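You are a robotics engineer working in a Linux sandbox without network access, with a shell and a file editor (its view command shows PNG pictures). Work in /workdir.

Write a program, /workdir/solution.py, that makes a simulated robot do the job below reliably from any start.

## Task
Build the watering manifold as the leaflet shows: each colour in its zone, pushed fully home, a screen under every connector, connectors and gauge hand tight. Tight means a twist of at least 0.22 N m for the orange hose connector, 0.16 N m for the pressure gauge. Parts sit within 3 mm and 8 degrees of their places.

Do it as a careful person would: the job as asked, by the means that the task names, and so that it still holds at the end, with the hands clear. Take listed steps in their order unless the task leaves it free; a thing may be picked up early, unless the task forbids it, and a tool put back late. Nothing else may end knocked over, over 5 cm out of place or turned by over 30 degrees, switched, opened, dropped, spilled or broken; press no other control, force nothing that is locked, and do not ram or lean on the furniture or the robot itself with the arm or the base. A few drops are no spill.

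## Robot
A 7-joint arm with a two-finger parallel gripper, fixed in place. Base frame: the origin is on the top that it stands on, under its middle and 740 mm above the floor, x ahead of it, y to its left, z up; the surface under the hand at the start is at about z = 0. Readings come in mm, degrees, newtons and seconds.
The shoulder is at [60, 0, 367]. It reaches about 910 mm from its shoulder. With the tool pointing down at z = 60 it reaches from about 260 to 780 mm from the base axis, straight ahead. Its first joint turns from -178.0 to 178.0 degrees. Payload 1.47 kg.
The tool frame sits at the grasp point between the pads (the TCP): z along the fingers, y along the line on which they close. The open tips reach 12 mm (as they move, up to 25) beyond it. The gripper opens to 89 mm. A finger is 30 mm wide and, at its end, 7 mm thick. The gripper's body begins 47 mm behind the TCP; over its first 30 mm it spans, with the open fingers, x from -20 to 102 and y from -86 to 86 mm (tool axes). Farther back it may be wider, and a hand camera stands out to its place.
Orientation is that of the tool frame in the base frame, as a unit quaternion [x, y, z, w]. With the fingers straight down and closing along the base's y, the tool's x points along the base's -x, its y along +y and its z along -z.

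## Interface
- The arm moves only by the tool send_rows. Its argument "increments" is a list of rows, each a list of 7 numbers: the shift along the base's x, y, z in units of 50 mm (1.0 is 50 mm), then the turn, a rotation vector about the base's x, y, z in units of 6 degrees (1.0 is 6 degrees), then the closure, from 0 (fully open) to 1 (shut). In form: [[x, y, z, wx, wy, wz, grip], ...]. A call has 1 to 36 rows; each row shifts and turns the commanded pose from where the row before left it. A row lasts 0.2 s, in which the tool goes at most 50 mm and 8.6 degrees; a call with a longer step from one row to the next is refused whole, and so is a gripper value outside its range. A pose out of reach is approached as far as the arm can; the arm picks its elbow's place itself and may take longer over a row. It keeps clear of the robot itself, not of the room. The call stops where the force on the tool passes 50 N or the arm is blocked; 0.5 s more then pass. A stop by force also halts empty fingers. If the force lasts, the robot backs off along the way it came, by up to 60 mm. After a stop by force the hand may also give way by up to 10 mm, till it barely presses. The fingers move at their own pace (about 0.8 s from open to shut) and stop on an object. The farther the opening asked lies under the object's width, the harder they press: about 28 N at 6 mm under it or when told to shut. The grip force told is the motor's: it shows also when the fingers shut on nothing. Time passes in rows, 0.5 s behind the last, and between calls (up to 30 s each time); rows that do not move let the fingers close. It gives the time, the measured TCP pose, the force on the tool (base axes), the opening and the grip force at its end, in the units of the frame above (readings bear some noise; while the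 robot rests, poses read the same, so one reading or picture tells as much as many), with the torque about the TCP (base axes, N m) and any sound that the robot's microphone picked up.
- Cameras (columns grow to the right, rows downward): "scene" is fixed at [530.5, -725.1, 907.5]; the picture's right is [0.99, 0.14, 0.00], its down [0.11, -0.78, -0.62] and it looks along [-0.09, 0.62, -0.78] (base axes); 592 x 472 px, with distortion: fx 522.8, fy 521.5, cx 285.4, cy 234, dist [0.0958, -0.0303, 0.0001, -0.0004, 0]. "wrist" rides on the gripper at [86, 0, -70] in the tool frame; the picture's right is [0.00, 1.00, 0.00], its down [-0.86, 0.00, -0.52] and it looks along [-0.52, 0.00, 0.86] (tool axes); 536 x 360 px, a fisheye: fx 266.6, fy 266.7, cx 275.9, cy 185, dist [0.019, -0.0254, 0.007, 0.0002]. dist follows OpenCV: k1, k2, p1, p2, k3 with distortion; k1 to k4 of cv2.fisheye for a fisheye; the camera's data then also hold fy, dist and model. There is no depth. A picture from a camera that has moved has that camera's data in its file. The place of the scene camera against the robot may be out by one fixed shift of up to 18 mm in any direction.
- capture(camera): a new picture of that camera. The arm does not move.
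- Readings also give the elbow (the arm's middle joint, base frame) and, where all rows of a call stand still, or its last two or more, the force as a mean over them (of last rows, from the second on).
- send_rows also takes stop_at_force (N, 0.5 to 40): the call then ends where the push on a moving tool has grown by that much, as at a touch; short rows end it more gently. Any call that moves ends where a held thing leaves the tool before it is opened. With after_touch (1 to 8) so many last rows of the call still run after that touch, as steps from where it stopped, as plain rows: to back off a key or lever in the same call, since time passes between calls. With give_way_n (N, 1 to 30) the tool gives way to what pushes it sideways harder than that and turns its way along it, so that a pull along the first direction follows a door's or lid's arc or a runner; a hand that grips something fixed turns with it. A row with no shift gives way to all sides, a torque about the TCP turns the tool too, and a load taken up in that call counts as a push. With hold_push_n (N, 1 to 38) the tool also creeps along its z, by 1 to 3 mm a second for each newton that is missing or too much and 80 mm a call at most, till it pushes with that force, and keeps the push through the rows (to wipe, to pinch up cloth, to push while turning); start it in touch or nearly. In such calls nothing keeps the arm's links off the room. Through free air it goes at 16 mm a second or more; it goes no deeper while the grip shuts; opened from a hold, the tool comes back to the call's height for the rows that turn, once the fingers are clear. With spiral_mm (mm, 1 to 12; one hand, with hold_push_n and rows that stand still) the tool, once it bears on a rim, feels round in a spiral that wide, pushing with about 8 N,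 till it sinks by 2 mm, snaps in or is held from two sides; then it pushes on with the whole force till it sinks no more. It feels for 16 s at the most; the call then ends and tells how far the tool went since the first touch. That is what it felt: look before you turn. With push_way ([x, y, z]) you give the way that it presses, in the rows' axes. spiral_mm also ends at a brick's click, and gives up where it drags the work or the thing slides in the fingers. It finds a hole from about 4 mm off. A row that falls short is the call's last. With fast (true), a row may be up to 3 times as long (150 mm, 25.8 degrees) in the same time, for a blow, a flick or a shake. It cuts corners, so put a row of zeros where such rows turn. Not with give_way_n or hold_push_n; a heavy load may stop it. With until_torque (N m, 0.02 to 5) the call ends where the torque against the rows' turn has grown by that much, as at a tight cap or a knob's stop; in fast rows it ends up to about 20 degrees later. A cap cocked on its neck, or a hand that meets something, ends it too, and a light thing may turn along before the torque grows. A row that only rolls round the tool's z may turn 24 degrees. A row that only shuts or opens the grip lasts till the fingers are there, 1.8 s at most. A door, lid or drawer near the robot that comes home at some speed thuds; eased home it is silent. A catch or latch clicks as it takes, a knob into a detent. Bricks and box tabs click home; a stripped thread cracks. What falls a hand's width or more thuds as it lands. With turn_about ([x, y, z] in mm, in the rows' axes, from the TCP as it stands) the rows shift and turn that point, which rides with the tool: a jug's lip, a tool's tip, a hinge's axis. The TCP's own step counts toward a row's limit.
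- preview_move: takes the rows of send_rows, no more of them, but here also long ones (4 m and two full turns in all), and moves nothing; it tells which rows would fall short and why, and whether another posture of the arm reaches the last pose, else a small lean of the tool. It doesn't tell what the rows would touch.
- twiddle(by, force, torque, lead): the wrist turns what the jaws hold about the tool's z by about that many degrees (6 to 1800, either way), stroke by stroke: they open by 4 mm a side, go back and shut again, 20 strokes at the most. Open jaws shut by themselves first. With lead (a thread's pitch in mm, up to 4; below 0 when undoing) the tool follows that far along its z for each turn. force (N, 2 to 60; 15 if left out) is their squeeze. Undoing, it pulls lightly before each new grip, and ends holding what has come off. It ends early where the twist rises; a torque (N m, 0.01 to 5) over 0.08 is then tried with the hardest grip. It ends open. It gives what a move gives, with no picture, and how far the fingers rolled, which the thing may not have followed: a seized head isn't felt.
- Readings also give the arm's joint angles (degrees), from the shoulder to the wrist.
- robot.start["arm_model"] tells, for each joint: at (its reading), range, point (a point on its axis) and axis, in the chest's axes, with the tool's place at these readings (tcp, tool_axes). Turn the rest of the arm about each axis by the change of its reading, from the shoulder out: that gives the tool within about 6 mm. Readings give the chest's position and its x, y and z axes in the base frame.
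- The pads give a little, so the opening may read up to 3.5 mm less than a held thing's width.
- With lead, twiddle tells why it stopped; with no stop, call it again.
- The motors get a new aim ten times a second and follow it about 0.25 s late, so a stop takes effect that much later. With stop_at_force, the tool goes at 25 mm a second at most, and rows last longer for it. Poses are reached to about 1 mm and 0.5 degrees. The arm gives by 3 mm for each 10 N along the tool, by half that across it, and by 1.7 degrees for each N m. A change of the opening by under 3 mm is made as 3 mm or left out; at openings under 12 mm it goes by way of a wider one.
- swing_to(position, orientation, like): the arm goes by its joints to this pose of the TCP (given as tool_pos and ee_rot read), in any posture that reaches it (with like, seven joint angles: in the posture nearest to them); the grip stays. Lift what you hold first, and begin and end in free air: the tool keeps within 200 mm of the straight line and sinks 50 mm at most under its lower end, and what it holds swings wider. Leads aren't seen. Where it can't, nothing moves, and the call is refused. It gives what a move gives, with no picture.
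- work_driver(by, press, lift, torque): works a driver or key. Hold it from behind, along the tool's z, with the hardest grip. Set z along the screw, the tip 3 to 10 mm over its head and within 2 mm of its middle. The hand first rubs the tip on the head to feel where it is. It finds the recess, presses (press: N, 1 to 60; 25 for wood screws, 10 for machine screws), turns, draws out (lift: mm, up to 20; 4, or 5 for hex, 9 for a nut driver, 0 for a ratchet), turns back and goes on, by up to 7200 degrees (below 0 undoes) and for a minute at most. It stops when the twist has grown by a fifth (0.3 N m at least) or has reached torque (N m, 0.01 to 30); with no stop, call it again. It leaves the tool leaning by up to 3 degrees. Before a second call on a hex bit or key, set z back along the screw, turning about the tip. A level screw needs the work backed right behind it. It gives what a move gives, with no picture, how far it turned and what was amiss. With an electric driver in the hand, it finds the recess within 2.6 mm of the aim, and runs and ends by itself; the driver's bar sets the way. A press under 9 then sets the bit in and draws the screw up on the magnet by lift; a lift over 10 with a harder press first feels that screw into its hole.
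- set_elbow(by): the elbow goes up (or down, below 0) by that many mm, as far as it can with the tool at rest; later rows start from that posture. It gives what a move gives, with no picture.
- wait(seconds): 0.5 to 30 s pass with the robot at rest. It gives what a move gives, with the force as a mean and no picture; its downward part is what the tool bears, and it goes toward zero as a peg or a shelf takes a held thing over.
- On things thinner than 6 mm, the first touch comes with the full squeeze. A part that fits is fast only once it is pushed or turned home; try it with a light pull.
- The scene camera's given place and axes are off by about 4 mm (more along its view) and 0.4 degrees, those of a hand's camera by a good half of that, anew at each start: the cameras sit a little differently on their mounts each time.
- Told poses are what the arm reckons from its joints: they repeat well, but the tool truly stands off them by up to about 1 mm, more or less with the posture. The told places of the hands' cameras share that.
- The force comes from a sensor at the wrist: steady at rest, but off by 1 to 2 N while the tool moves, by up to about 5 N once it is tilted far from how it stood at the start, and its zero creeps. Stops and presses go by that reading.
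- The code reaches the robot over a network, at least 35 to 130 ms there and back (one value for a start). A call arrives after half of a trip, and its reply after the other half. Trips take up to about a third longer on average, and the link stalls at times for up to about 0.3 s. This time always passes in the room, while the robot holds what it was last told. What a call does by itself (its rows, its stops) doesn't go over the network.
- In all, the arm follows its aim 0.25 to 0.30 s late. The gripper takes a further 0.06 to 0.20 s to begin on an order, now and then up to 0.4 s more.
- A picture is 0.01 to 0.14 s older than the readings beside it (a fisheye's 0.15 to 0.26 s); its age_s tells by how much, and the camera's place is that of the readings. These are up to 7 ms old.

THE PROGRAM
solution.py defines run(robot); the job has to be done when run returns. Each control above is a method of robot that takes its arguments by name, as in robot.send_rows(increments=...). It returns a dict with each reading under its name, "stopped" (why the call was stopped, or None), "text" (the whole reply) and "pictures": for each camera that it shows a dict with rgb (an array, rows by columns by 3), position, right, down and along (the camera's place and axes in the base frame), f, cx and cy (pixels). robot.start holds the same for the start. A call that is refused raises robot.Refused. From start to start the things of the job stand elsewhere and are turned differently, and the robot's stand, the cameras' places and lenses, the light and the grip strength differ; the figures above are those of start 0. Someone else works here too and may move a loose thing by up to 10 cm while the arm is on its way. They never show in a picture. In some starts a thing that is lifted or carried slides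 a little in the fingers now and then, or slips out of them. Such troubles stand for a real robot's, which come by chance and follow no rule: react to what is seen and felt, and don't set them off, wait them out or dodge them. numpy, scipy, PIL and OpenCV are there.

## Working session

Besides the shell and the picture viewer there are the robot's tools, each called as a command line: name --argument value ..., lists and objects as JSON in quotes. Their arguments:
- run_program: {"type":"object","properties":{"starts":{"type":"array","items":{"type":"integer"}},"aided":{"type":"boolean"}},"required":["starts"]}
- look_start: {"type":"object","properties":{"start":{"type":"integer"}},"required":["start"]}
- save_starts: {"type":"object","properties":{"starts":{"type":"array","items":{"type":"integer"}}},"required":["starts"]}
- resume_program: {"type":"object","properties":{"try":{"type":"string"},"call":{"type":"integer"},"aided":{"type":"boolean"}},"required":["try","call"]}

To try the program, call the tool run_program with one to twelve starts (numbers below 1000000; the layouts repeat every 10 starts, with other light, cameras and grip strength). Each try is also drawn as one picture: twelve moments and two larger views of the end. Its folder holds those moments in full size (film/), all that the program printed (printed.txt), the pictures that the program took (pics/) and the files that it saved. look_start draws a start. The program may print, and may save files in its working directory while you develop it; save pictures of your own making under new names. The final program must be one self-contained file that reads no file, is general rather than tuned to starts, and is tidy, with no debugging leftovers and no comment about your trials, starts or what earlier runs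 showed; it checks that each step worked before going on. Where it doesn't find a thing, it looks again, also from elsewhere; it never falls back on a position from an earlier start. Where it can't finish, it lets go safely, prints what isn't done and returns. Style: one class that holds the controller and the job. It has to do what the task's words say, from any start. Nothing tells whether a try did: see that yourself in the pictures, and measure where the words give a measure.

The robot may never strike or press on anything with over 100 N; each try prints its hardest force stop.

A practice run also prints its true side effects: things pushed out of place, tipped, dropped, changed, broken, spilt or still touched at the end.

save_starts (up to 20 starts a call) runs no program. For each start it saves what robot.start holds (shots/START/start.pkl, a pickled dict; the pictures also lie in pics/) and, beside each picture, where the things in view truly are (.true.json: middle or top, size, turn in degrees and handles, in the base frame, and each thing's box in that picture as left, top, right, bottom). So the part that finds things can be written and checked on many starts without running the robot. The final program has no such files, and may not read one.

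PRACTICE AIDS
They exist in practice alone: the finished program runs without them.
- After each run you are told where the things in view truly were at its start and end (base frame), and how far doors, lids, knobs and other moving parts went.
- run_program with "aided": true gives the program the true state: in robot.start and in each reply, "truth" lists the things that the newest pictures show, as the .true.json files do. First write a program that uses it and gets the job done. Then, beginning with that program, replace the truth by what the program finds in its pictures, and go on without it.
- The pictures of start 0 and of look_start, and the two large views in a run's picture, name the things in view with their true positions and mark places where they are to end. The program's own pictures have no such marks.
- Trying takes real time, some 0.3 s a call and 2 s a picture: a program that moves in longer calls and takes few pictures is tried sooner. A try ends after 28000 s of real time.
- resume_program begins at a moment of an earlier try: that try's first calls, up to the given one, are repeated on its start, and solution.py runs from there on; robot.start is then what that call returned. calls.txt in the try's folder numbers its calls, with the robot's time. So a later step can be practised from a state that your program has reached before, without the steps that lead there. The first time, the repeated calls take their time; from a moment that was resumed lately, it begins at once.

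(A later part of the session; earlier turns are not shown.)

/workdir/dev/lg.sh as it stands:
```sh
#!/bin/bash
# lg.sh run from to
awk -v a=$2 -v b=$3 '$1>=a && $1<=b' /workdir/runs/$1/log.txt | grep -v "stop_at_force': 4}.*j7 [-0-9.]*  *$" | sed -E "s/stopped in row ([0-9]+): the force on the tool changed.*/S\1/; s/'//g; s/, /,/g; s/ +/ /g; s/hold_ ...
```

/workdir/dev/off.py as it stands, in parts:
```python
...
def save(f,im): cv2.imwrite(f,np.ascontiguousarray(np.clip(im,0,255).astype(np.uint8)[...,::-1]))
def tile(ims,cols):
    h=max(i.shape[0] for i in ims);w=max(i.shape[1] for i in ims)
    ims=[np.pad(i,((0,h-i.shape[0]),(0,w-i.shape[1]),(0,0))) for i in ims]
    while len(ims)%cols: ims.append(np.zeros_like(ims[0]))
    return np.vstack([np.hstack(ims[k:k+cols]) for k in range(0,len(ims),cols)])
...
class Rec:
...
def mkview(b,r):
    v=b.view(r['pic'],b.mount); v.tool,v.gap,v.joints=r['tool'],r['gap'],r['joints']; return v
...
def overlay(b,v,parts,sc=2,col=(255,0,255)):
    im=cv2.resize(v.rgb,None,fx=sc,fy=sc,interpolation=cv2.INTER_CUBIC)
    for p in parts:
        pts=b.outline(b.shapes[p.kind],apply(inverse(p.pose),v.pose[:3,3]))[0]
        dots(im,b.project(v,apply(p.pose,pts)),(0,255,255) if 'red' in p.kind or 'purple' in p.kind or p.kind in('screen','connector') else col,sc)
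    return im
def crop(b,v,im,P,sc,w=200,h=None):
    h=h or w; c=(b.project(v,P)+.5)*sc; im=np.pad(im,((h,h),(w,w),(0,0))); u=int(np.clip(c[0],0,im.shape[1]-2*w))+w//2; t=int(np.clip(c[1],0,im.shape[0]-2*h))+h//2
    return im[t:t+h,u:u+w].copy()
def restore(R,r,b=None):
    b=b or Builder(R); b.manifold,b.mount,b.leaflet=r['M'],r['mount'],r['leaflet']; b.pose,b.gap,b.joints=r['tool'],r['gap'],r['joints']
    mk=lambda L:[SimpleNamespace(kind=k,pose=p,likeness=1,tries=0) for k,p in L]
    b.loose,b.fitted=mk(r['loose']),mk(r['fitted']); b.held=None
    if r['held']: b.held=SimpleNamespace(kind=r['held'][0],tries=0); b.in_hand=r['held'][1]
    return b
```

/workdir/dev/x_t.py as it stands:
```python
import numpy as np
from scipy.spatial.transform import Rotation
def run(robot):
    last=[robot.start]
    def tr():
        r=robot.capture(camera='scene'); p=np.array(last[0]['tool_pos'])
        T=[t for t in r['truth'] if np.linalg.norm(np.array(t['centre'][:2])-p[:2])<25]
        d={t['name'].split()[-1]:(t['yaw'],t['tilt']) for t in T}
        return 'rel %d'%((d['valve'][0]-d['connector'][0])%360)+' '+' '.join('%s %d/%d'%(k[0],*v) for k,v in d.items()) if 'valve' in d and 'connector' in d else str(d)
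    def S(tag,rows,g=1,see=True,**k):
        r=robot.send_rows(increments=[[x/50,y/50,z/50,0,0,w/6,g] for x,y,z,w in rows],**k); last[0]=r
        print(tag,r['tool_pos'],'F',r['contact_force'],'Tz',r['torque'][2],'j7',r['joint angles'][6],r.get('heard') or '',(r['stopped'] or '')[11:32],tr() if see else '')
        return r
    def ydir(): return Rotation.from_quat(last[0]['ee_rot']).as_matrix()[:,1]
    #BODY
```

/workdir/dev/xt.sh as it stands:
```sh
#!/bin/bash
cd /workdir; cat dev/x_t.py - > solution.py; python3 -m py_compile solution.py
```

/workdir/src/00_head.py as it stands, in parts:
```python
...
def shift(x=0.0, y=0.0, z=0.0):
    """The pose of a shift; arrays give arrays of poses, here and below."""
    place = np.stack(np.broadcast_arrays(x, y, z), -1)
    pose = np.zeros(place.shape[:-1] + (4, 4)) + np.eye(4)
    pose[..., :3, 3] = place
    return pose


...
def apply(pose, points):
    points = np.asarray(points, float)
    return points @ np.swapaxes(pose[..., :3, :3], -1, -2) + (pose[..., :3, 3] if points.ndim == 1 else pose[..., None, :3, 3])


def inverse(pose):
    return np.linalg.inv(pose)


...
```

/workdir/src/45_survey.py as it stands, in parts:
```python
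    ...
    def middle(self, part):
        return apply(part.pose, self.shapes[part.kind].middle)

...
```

View /workdir/runs/035_start5/film.png

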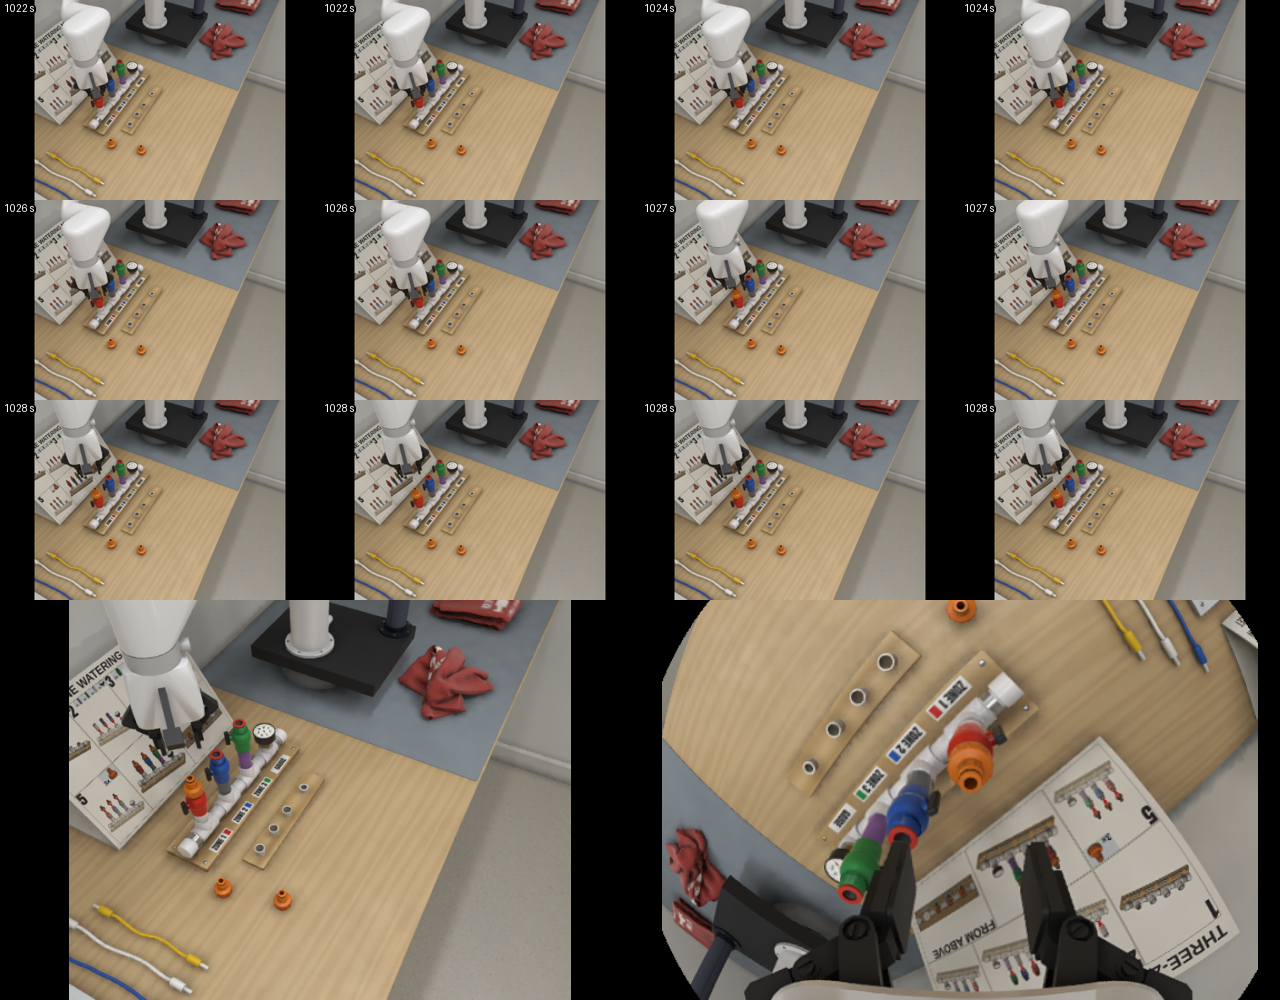

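```bash
cd /workdir && sed -i "s/r=robot.capture(camera='scene'); p=/r=robot.capture(camera='wrist'); p=/; s/<25\]/<25 and t['centre'][2]>100]/" dev/x_t.py && dev/xt.sh <<'E'
    S('rest',[(0,0,0,0)]*2)
    for k in range(1): S('back',[(0,0,0,5)]*4)
    for k in range(9): S('fwd',[(0,0,0,-3)])
    S('slow',[(0,0,0,-1)]*10)
    S('40/s',[(0,0,0,-8)]*3,until_torque=0.3)
    S('120/s',[(0,0,0,-23)]*2,until_torque=0.3)
E
```

```text
(no output)
```

resume_program --try "033_start5" --call 795 --aided true

```text
start 5: the program ran to its end; ended at 1329 s after 28 calls; force stops 0; side effects: mf nipple0 is still touched; picture: runs/036_start5/film.png
truly, at the start (base frame, mm): filter screen middle [420.0, 328.0, 7.0], turned 71.0 degrees; filter screen middle [794.0, -49.0, 7.0], turned 132.0 degrees; filter screen middle [785.0, 204.0, 7.0], turned 14.0 degrees; white riser middle [755.0, 52.0, 11.0], turned -154.0 degrees; red shut-off valve middle [506.0, -10.0, 17.0], turned 115.0 degrees; orange hose connector middle [718.0, 164.0, 18.0], turned -27.0 degrees; grey riser middle [644.0, 361.0, 11.0], turned 28.0 degrees; blue shut-off valve middle [413.0, -24.0, 14.0], turned 168.0 degrees; orange hose connector middle [687.0, 277.0, 18.0], turned 130.0 degrees; purple riser middle [523.0, 284.0, 11.0], turned -124.0 degrees; green shut-off valve middle [251.0, -21.0, 14.0], turned -60.0 degrees; orange hose connector middle [336.0, 139.0, 18.0], turned -102.0 degrees; pressure gauge middle [339.0, 332.0, 20.0], turned 106.0 degrees; plywood screen holder middle [510.0, 183.0, 11.0], turned 180.0 degrees
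truly, at the end (base frame, mm): 
rest [547.7, 61.9, 192.3] F [0.5, -0.6, 1.0] Tz 0.0 j7 -41.6   {}
back [548.0, 61.2, 192.1] F [2.2, 0.4, 2.4] Tz -0.03 j7 -61.2   {}
fwd [547.9, 61.5, 192.1] F [1.0, -1.5, 3.1] Tz 0.03 j7 -58.2   {}
fwd [547.8, 61.6, 192.0] F [0.9, -1.6, 3.4] Tz 0.03 j7 -55.3   {}
fwd [547.7, 61.7, 192.0] F [0.2, -0.7, 3.6] Tz 0.04 j7 -52.4   {}
fwd [547.7, 61.7, 192.0] F [-0.1, -0.1, 3.7] Tz 0.05 j7 -49.6   {}
fwd [547.6, 61.7, 192.0] F [0.0, -0.2, 3.8] Tz 0.07 j7 -47.0   {}
fwd [547.7, 61.8, 192.3] F [0.0, -0.5, 3.6] Tz 0.11 j7 -44.3   {}
fwd [547.7, 62.0, 192.3] F [0.1, -0.8, 3.7] Tz 0.19 j7 -41.1   {}
fwd [547.6, 62.2, 192.3] F [0.6, -0.6, 3.7] Tz 0.22 j7 -38.2   {}
fwd [547.5, 62.6, 192.4] F [0.2, -0.2, 3.7] Tz 0.19 j7 -35.3   {}
slow [547.7, 62.6, 192.3] F [-1.0, 1.4, 1.1] Tz 0.17 j7 -25.8   {}
40/s [547.3, 63.1, 192.3] F [-0.1, 3.6, 0.5] Tz 0.2 j7 -2.7   {}
120/s [548.1, 63.8, 192.1] F [0.9, 4.4, 0.4] Tz 0.19 j7 42.1   {}
```

```bash
cd /workdir && dev/lg.sh 033_start2 446 520 | grep -v "^.*carry\|let_go\|feel $\|bring\|{hp\|{sf: 3" | head -32; echo; dev/lg.sh 033_start8 170 192 | cut -c1-200;  dev/lg.sh 033_start8 281 430 | grep -v "carry\|let_go\|feel $\|bring\|{hp\|{sf: 3\|plan_grasp\|examine\|fit "; dev/lg.sh 033_start8 700 1000 | grep -A1 "measure_handle\|tighten" | grep -e "->"
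```

```text
 454 739.9 -> screen M[ 96.8 -62.2 9.1] tilt 0
 454 739.9 plan_grasp screen 
 454 739.9 -> lean 30 b30 s12 w24+15 room 3.6 q [ 70. 23. -28. 139. -19. 41. 145.]
 454 739.9 grasp screen 
 462 752.2 !! Setback: the screen has been moved
 462 752.2 fit screen 1
 462 752.2 examine screen
 468 758.2 -> screen M[146.1 -67.3 7.5] tilt 60
 468 758.2 plan_grasp screen 
 468 758.2 -> None
 468 758.2 plan_grasp screen 
 468 758.2 -> None
 468 758.2 !! Setback: there is no way to take the screen
 468 758.2 fit screen 1
 468 758.2 examine screen
 474 765.0 -> screen M[-110.1 -179.5 9.1] tilt 0
 474 765.0 plan_grasp screen 
 474 765.0 -> lean 0 b0 s11 w24+15 room 7.0 q [ 17. 38. 9. 105. -9. 37. 3.]
 474 765.0 grasp screen 
 484 779.4 -> gap 11.2
 488 783.8 see_held [0. 0. 0. 0. 0. 0.] screen M[-40.2 -0.4 222.1] tilt 0
 494 794.2 press screen 5 False
 500 803.3 -> 0.7
 506 812.7 -> 0.4
 507 813.7 -> 0.4
 507 813.7 fit screen 2
 507 813.7 examine screen
 514 822.8 -> screen M[146.1 -67.6 7.5] tilt 61
 514 822.8 plan_grasp screen 
 514 822.8 -> None
 514 822.8 plan_grasp screen 
 514 822.8 -> None

 177 318.0 -> grey riser M[-48.1 72.7 13.2] tilt 91 err [0.1 0.4 0.2] truetilt 90 yaw 113.0
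 177 318.0 plan_grasp grey riser 
 177 318.0 -> lean 18 b75 s59 w26+10 room 1.6 q [-17. 31. 3. 116. -8. 51. -43.]
 177 318.0 grasp grey riser 
 186 332.2 -> gap 26.5
 186 332.2 carry 0
 187 332.2 . swin {} [570.3,-40.3,195.6] F [0.1,0.7,1.3] T [-0.09,-0.01,0.01] gap 0.0 j7 -42.6 the held thing left the tool; the commanded pose is now the measured o
 187 334.7 !! Setback: the grey riser slipped out of the fingers
 187 334.7 fit grey riser 1
 187 334.7 bring grey riser 1
 187 334.7 examine grey riser
 187 334.7 hunt grey riser 
 281 481.5 -> 0.64
 288 489.8 -> red valve M[236. 15. 15.7] tilt 89 err [ 0.2 -0.5 -0.3] truetilt 90 yaw -149.0
 288 489.8 -> lean 10 b89 s30 w38+16 room 7.4 q [-77. 8. 8. 153. 23. 23. 148.]
 288 489.8 grasp red valve 
 300 512.0 !! Setback: the fingers did not shut on the red valve as they should
 307 522.2 -> red valve M[233.8 15.4 15.9] tilt 90 err [ 0.1 -0.1 -0.1] truetilt 90 yaw -149.0
 307 522.2 -> lean 10 b89 s30 w38+16 room 5.0 q [-79. 8. 10. 154. 24. 22. 147.]
 307 522.2 grasp red valve 
 316 538.1 !! Setback: the fingers did not shut on the red valve as they should
 323 547.7 -> red valve M[232.1 16.1 15.9] tilt 89 err [ 0.7 -0.5 -0.1] truetilt 90 yaw -149.0
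 323 547.7 -> lean 10 b89 s30 w38+10 room 6.0 q [-73. 8. 4. 153. 24. 23. 148.]
 323 547.7 grasp red valve 
 333 565.9 -> gap 39.4
 337 573.4 see_held [0. 0. 0. 0. 0. 0.] red valve M[-121.6 7.3 178.2] tilt 0 err [ 0. -0.5 0.2] truetilt 1 yaw 58.0
 343 585.2 press red valve 38 True
 350 597.1 -> 5.8
 356 606.8 -> 0.6
 357 607.8 -> 0.6
 364 615.6 -> blue valve M[ 0.3 -194.5 15.9] tilt 91 err [ 0.2 0.3 -0.1] truetilt 90 yaw -39.0
 364 615.6 -> lean 10 b90 s36 w38+16 room 11.7 q [ 9. 12. -25. 156. -156. -24. 91.]
 364 615.6 grasp blue valve 
 378 640.0 !! Setback: the fingers did not shut on the blue valve as they should
 387 652.2 -> blue valve M[ 0.7 -195.9 15.8] tilt 90 err [-0.1 0. -0.2] truetilt 90 yaw -40.0
 387 652.2 -> lean 24 b74 s-1 w33+16 room 3.3 q [ -41. 23. 8. 151. -150. -28. -110.]
 387 652.2 grasp blue valve 
 399 670.8 -> gap 33.9
 399 670.8 !! Setback: the blue valve cannot be brought to its place as it is held
 399 670.8 set_down
 403 676.6 see_held [0. 0. 0. 0. 0. 0.] blue valve M[-277.9 -186.5 60.9] tilt 90 err [-0.1 -0.9 -1.1] truetilt 91 yaw 169.0
 405 677.7 {sf: 2} [412.2,175.7,38.4] F [0.3,-0.1,0.0] T [-0.03,0.04,-0.01] gap 33.5 j7 17.9 S17
 414 693.1 -> blue valve M[-277.6 -187.8 15.9] tilt 90 err [-0.3 -0.2 -0.1] truetilt 90 yaw 171.0
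 414 693.1 -> lean 14 b75 s29 w38+16 room 14.1 q [ 31. 24. 4. 128. -18. 41. -30.]
 414 693.1 grasp blue valve 
 424 711.4 -> gap 38.6
 429 719.0 see_held [0. 0. 0. 0. 0. 0.] blue valve M[-45.3 4.6 192.4] tilt 0 err [ 0. -0.4 -0.6] truetilt 1 yaw 90.0
 740 1242.3 -> 148.28
 757 1270.5 -> 3.0
 871 1482.9 -> -169.69
 888 1512.5 -> -129.3
 902 1538.9 -> 125.22
 919 1568.9 -> -124.96
 936 1596.2 -> 124.83
 953 1625.6 -> 3.38
```

```bash
cd /workdir && dev/lg.sh 033_start8 715 742 | grep -E "hp|tighten|->" | awk 'NR%2==0' | head -8;  dev/lg.sh 033_start8 866 955 | grep -v "carry\|let_go\|feel $\|bring\|plan_grasp\|examine\|fit " | head -24; cd dev; export OMP_NUM_THREADS=1 OPENBLAS_NUM_THREADS=1; cat > t24.py <<'E'
from off import *
ims=[]
R=Rec(f'/workdir/runs/033_start8/rec.pkl'); b=None
for r in R.rec:
    if 860<r['call']<940 or r['call'] in range(288,300) or r['call'] in range(365,378):
        b=restore(R,r,b); v=mkview(b,r)
        P=[p for p in b.fitted+b.loose if p.kind==('red valve' if r['call']<300 else 'blue valve')]
        print(r['call'],[(t['yaw']) for t in r['truth'] if 'blue shut' in t['name']])
        im=overlay(b,v,P,2); ims.append(crop(b,v,im,b.middle(P[0]),2,290))
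save('../v/a.png',tile(ims,6))
E
python3 t24.py | tr '\n' ' '
```

```text
 716 1209.8 {hp: 14} [440.0,-43.0,177.9] F [-12.6,17.9,15.2] T [0.47,0.36,0.11] gap 34.7 j7 -14.9 
 718 1212.0 {hp: 14} [441.2,-43.4,176.7] F [-9.9,15.9,14.0] T [0.42,0.36,0.2] gap 34.3 j7 -7.1 
 720 1214.5 {hp: 14} [442.0,-43.8,175.8] F [-7.9,15.3,14.0] T [0.43,0.29,0.24] gap 34.7 j7 0.8 
 722 1216.7 {hp: 14} [441.7,-44.2,175.4] F [-8.1,19.3,14.1] T [0.48,0.23,0.18] gap 34.3 j7 4.2 
 724 1219.3 {hp: 14} [442.4,-45.0,174.2] F [-6.2,17.1,11.8] T [0.48,0.27,0.24] gap 34.3 j7 12.5 
 726 1221.9 {hp: 14} [443.3,-46.4,173.4] F [-5.1,14.4,12.1] T [0.31,0.18,0.17] gap 34.3 j7 20.5 
 728 1224.1 {hp: 14} [443.9,-47.6,172.7] F [-2.9,16.9,13.0] T [0.35,0.14,0.1] gap 34.3 j7 24.2 
 730 1226.6 {hp: 14} [444.3,-49.4,172.0] F [-2.2,13.2,14.0] T [0.26,0.19,0.14] gap 34.3 j7 32.3 
 871 1482.9 -> -169.69
 876 1487.6 {sf: 5} [379.5,-97.1,163.3] F [0.4,-0.1,-0.8] T [0.02,0.05,0.01] gap 46.4 j7 18.1 
 882 1505.8 measure_handle blue valve
 888 1512.5 -> -129.3
 891 1515.8 {sf: 5} [380.1,-96.8,163.1] F [0.5,0.0,-0.7] T [0.01,0.06,0.0] gap 47.6 j7 2.0 
 896 1532.6 measure_handle blue valve
 902 1538.9 -> 125.22
 907 1544.3 {sf: 5} [379.5,-96.5,163.2] F [0.5,0.0,-0.3] T [0.01,0.07,0.01] gap 47.6 j7 -120.2 
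 912 1560.1 measure_handle blue valve
 919 1568.9 -> -124.96
 924 1573.6 {sf: 5} [379.5,-96.9,164.1] F [0.5,0.0,-0.5] T [0.0,0.06,0.01] gap 47.6 j7 -2.6 
 930 1590.0 !! Setback: the handle of the blue valve stays turned
 930 1590.0 align blue valve
 930 1590.0 measure_handle blue valve
 936 1596.2 -> 124.83
 941 1601.6 {sf: 5} [380.2,-96.6,164.2] F [0.4,0.3,-0.6] T [-0.04,0.05,0.01] gap 47.6 j7 -120.9 
 945 1616.4 measure_handle blue valve
 953 1625.6 -> 3.38
 953 1625.6 press connector 25
288 [-39.0] 295 [-39.0] 373 [-39.0] 868 [57.0] 871 [57.0] 885 [-133.0] 888 [-133.0] 899 [-3.0] 902 [-3.0] 916 [-129.0] 919 [-129.0] 933 [-4.0] 936 [-4.0] 
```

View /workdir/v/a.png

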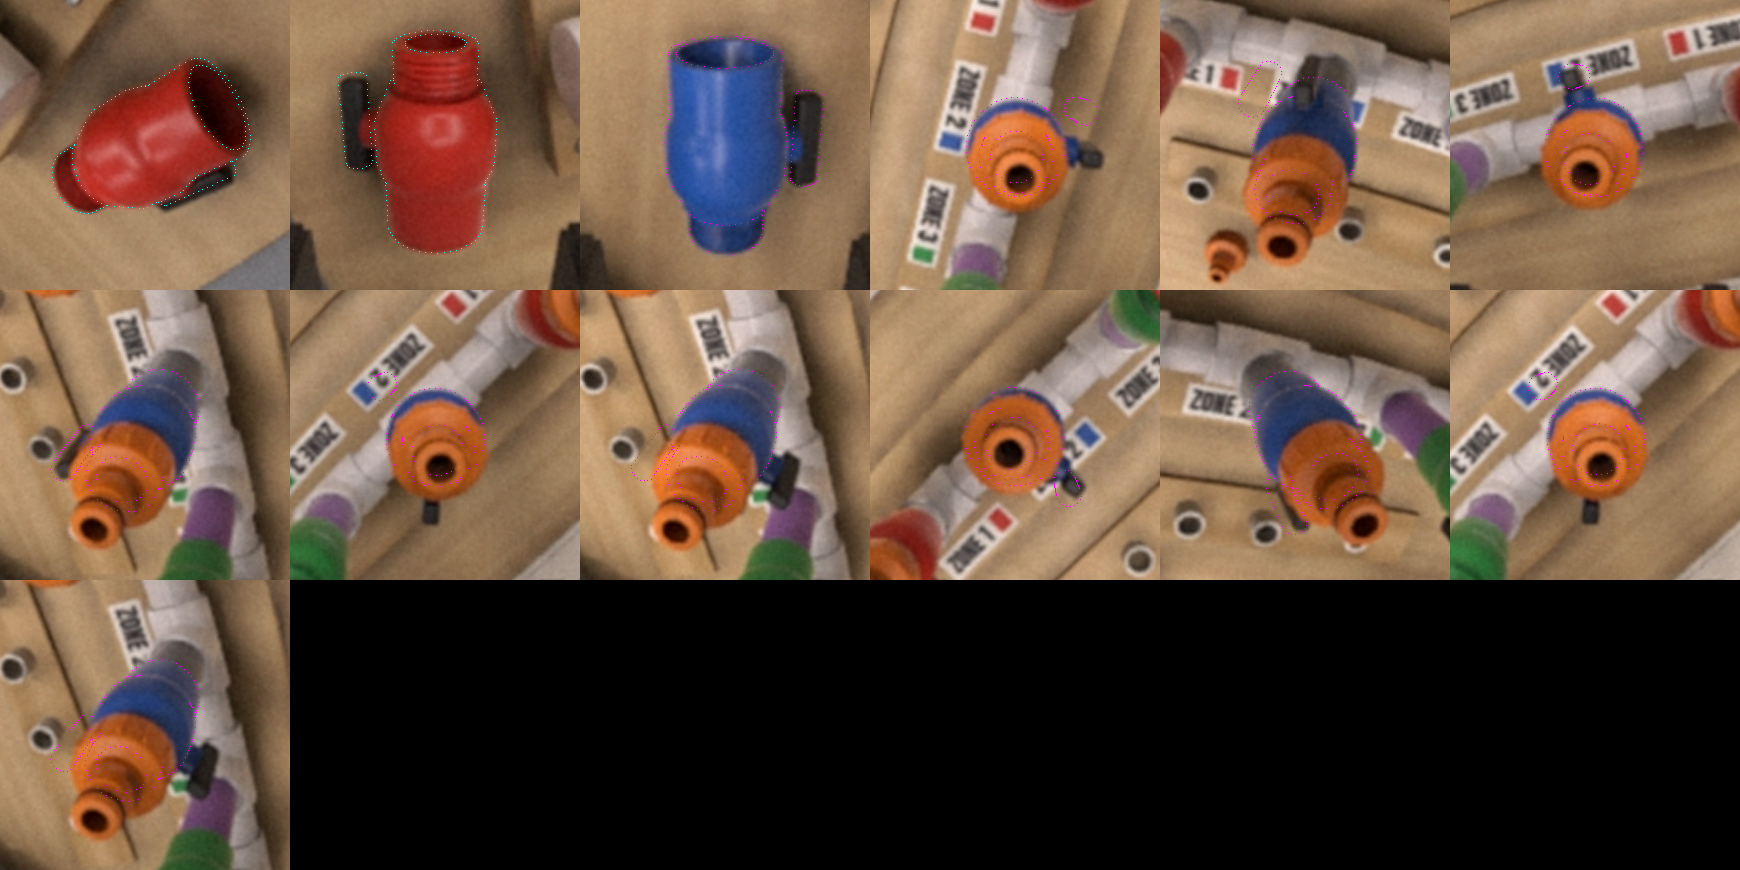

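```bash
cd /workdir/dev; export OMP_NUM_THREADS=1 OPENBLAS_NUM_THREADS=1; awk '$1>=295 && $1<=300 || $1>=373 && $1<=378 || $1>=328 && $1<=333' ../runs/033_start8/log.txt | cut -c1-150; cat > t25.py <<'E'
from off import *
ims=[]
for run in ('032_start6','033_start2','033_start5','033_start8'):
  R=Rec(f'/workdir/runs/{run}/rec.pkl'); b=None
  for r0,r in zip(R.rec,R.rec[1:]):
    if r['gap']>44 and r['gap']<58 and not r['held'] and r['M'] is not None and r['call']<520:
        b=restore(R,r,b); T=b.pose@shift(z=60)
        P=[p for p in b.loose if 'valve' in p.kind and np.linalg.norm(b.middle(p)-T[:3,3])<50]
        if not P or len(b.fitted)<4: continue
        p=P[0]; v=mkview(b,r); h=inverse(T)@p.pose
        print(run,r['call'],p.kind,'gap',r['gap'],'roll %.0f'%np.degrees(np.arcsin(p.pose[2,0])),'body',apply(h,(0,0,34)),'handle',apply(h,(29.5,0,18)),apply(h,(29.5,0,50)),'tip %.1f'%b.tip(38.8))
        if r['call'] in (295,373,328): im=overlay(b,v,P,3); ims.append(crop(b,v,im,b.middle(p),3,400))
for r in R.rec:
    if r['held'] and 'valve' in r['held'][0]:
        b=restore(R,r,b); v=mkview(b,r); p=SimpleNamespace(kind=b.held.kind,pose=b.pose@b.in_hand); ims.append(crop(b,v,overlay(b,v,[p],2)*1.3,b.middle(p),2,400))
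save('../v/a.png',tile(ims,4))
E
python3 t25.py
```

```text
 296  502.8        . send {'stop_at_force': 4} [195.0, -305.5, 64.2] F [0.2, -0.1, -0.1] T [0.01, 0.02, 0.01] gap 55.0 j7 141.7  
 297  505.0        . send {'stop_at_force': 4} [199.0, -303.6, 41.6] F [0.0, 0.3, -0.1] T [-0.01, 0.0, 0.0] gap 55.0 j7 140.2  
 298  507.3        . send {'stop_at_force': 4} [198.8, -303.1, 39.3] F [0.3, 0.3, -0.4] T [-0.03, 0.03, 0.02] gap 55.0 j7 139.8  
 300  512.0  !! Setback: the fingers did not shut on the red valve as they should
 329  556.3        . send {'stop_at_force': 4} [199.1, -304.6, 63.9] F [-0.1, 0.1, 0.4] T [-0.02, -0.01, 0.02] gap 48.8 j7 141.3  
 330  558.6        . send {'stop_at_force': 4} [202.6, -302.4, 41.4] F [0.3, 0.3, -0.4] T [-0.03, 0.03, 0.01] gap 48.8 j7 137.7  
 331  560.9        . send {'stop_at_force': 4} [202.5, -301.7, 39.3] F [0.0, 0.0, -0.2] T [-0.01, 0.0, 0.02] gap 49.1 j7 137.4  
 333  565.9        -> gap 39.4
 333  565.9      carry   0
 374  631.2        . send {'stop_at_force': 4} [212.8, 8.1, 63.4] F [0.2, -0.1, 0.1] T [0.04, 0.03, 0.01] gap 55.4 j7 76.1  
 375  633.5        . send {'stop_at_force': 4} [210.5, 10.4, 41.5] F [0.4, 0.4, -0.2] T [-0.03, 0.06, 0.02] gap 55.4 j7 68.6  
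 376  635.8        . send {'stop_at_force': 4} [209.9, 10.3, 39.3] F [0.1, 0.4, -0.3] T [-0.03, 0.01, 0.02] gap 55.4 j7 68.0  
 378  640.0  !! Setback: the fingers did not shut on the blue valve as they should
033_start2 281 red valve gap 55.2 roll -33 body [ 2.48  0.33 18.47] handle [ -3.43 -24.52  40.23] [ 24.3  -24.5   24.26] tip 24.1
033_start2 330 blue valve gap 54.8 roll -31 body [-3.64 -0.78 19.97] handle [ 7.82 24.51 38.83] [-23.05  24.53  30.42] tip 24.1
033_start2 376 green valve gap 55.2 roll -31 body [ 3.2   0.51 19.13] handle [ -8.36 -24.81  37.89] [ 22.53 -24.89  29.5 ] tip 24.1
033_start5 269 red valve gap 54.4 roll -7 body [ 3.32  1.05 19.86] handle [ -8.49 -25.4   36.8 ] [ 22.39 -25.21  28.41] tip 24.1
033_start5 316 blue valve gap 55.2 roll -31 body [-8.5  -0.47 17.82] handle [ 3.1  24.53 36.98] [-27.8   24.76  28.66] tip 24.1
033_start5 363 green valve gap 54.8 roll -30 body [ 3.64  0.01 19.93] handle [-12.33 -27.71  30.08] [ 19.67 -27.7   30.02] tip 24.1
033_start5 385 green valve gap 48.8 roll -30 body [21.01 -3.4  37.83] handle [ 9.17 16.45 62.16] [ -5.83 -11.22  56.4 ] tip 24.1
033_start5 389 green valve gap 54.8 roll -28 body [ 3.2  -0.17 19.32] handle [ -8.73 -26.27  36.71] [ 22.18 -26.3   28.45] tip 24.1
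033_start8 295 red valve gap 55.0 roll -33 body [ 3.74  0.31 20.18] handle [-12.18 -26.92  31.63] [ 19.82 -26.88  31.49] tip 24.1
033_start8 307 red valve gap 55.0 roll -33 body [20.2   1.09 39.12] handle [52.1  -2.93 48.72] [36.07 22.63 59.39] tip 24.1
033_start8 311 red valve gap 55.0 roll -30 body [ 3.2   0.19 19.95] handle [-12.8  -27.48  30.2 ] [ 19.2  -27.45  30.27] tip 24.1
033_start8 323 red valve gap 55.0 roll -30 body [19.94  1.61 39.39] handle [52.2  -1.87 47.94] [36.13 23.5  59.  ] tip 24.1
033_start8 328 red valve gap 48.8 roll -30 body [ 4.09 -0.34 20.11] handle [-11.85 -28.17  29.99] [ 20.15 -28.13  29.91] tip 24.1
033_start8 373 blue valve gap 55.4 roll -31 body [ 2.11 -0.01 20.37] handle [18.23 27.6  30.6 ] [-13.77  27.68  30.72] tip 24.1
033_start8 387 blue valve gap 55.0 roll -31 body [24.99 -0.43 38.05] handle [ 16.99 -32.12  45.67] [ 47.9  -24.59  42.25] tip 24.1
033_start8 394 blue valve gap 49.9 roll -32 body [33.8  -0.68 12.22] handle [ 19.84 -29.54  22.15] [ 50.7  -29.64  13.67] tip 24.1
033_start8 419 blue valve gap 55.0 roll -30 body [ 3.13 -0.22 19.35] handle [ -8.54 -25.74  37.75] [ 22.39 -25.74  29.53] tip 24.1
033_start8 462 green valve gap 55.4 roll -27 body [ 2.3   1.04 19.72] handle [-13.84 -27.13  28.2 ] [ 18.16 -27.21  28.43] tip 24.1
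```

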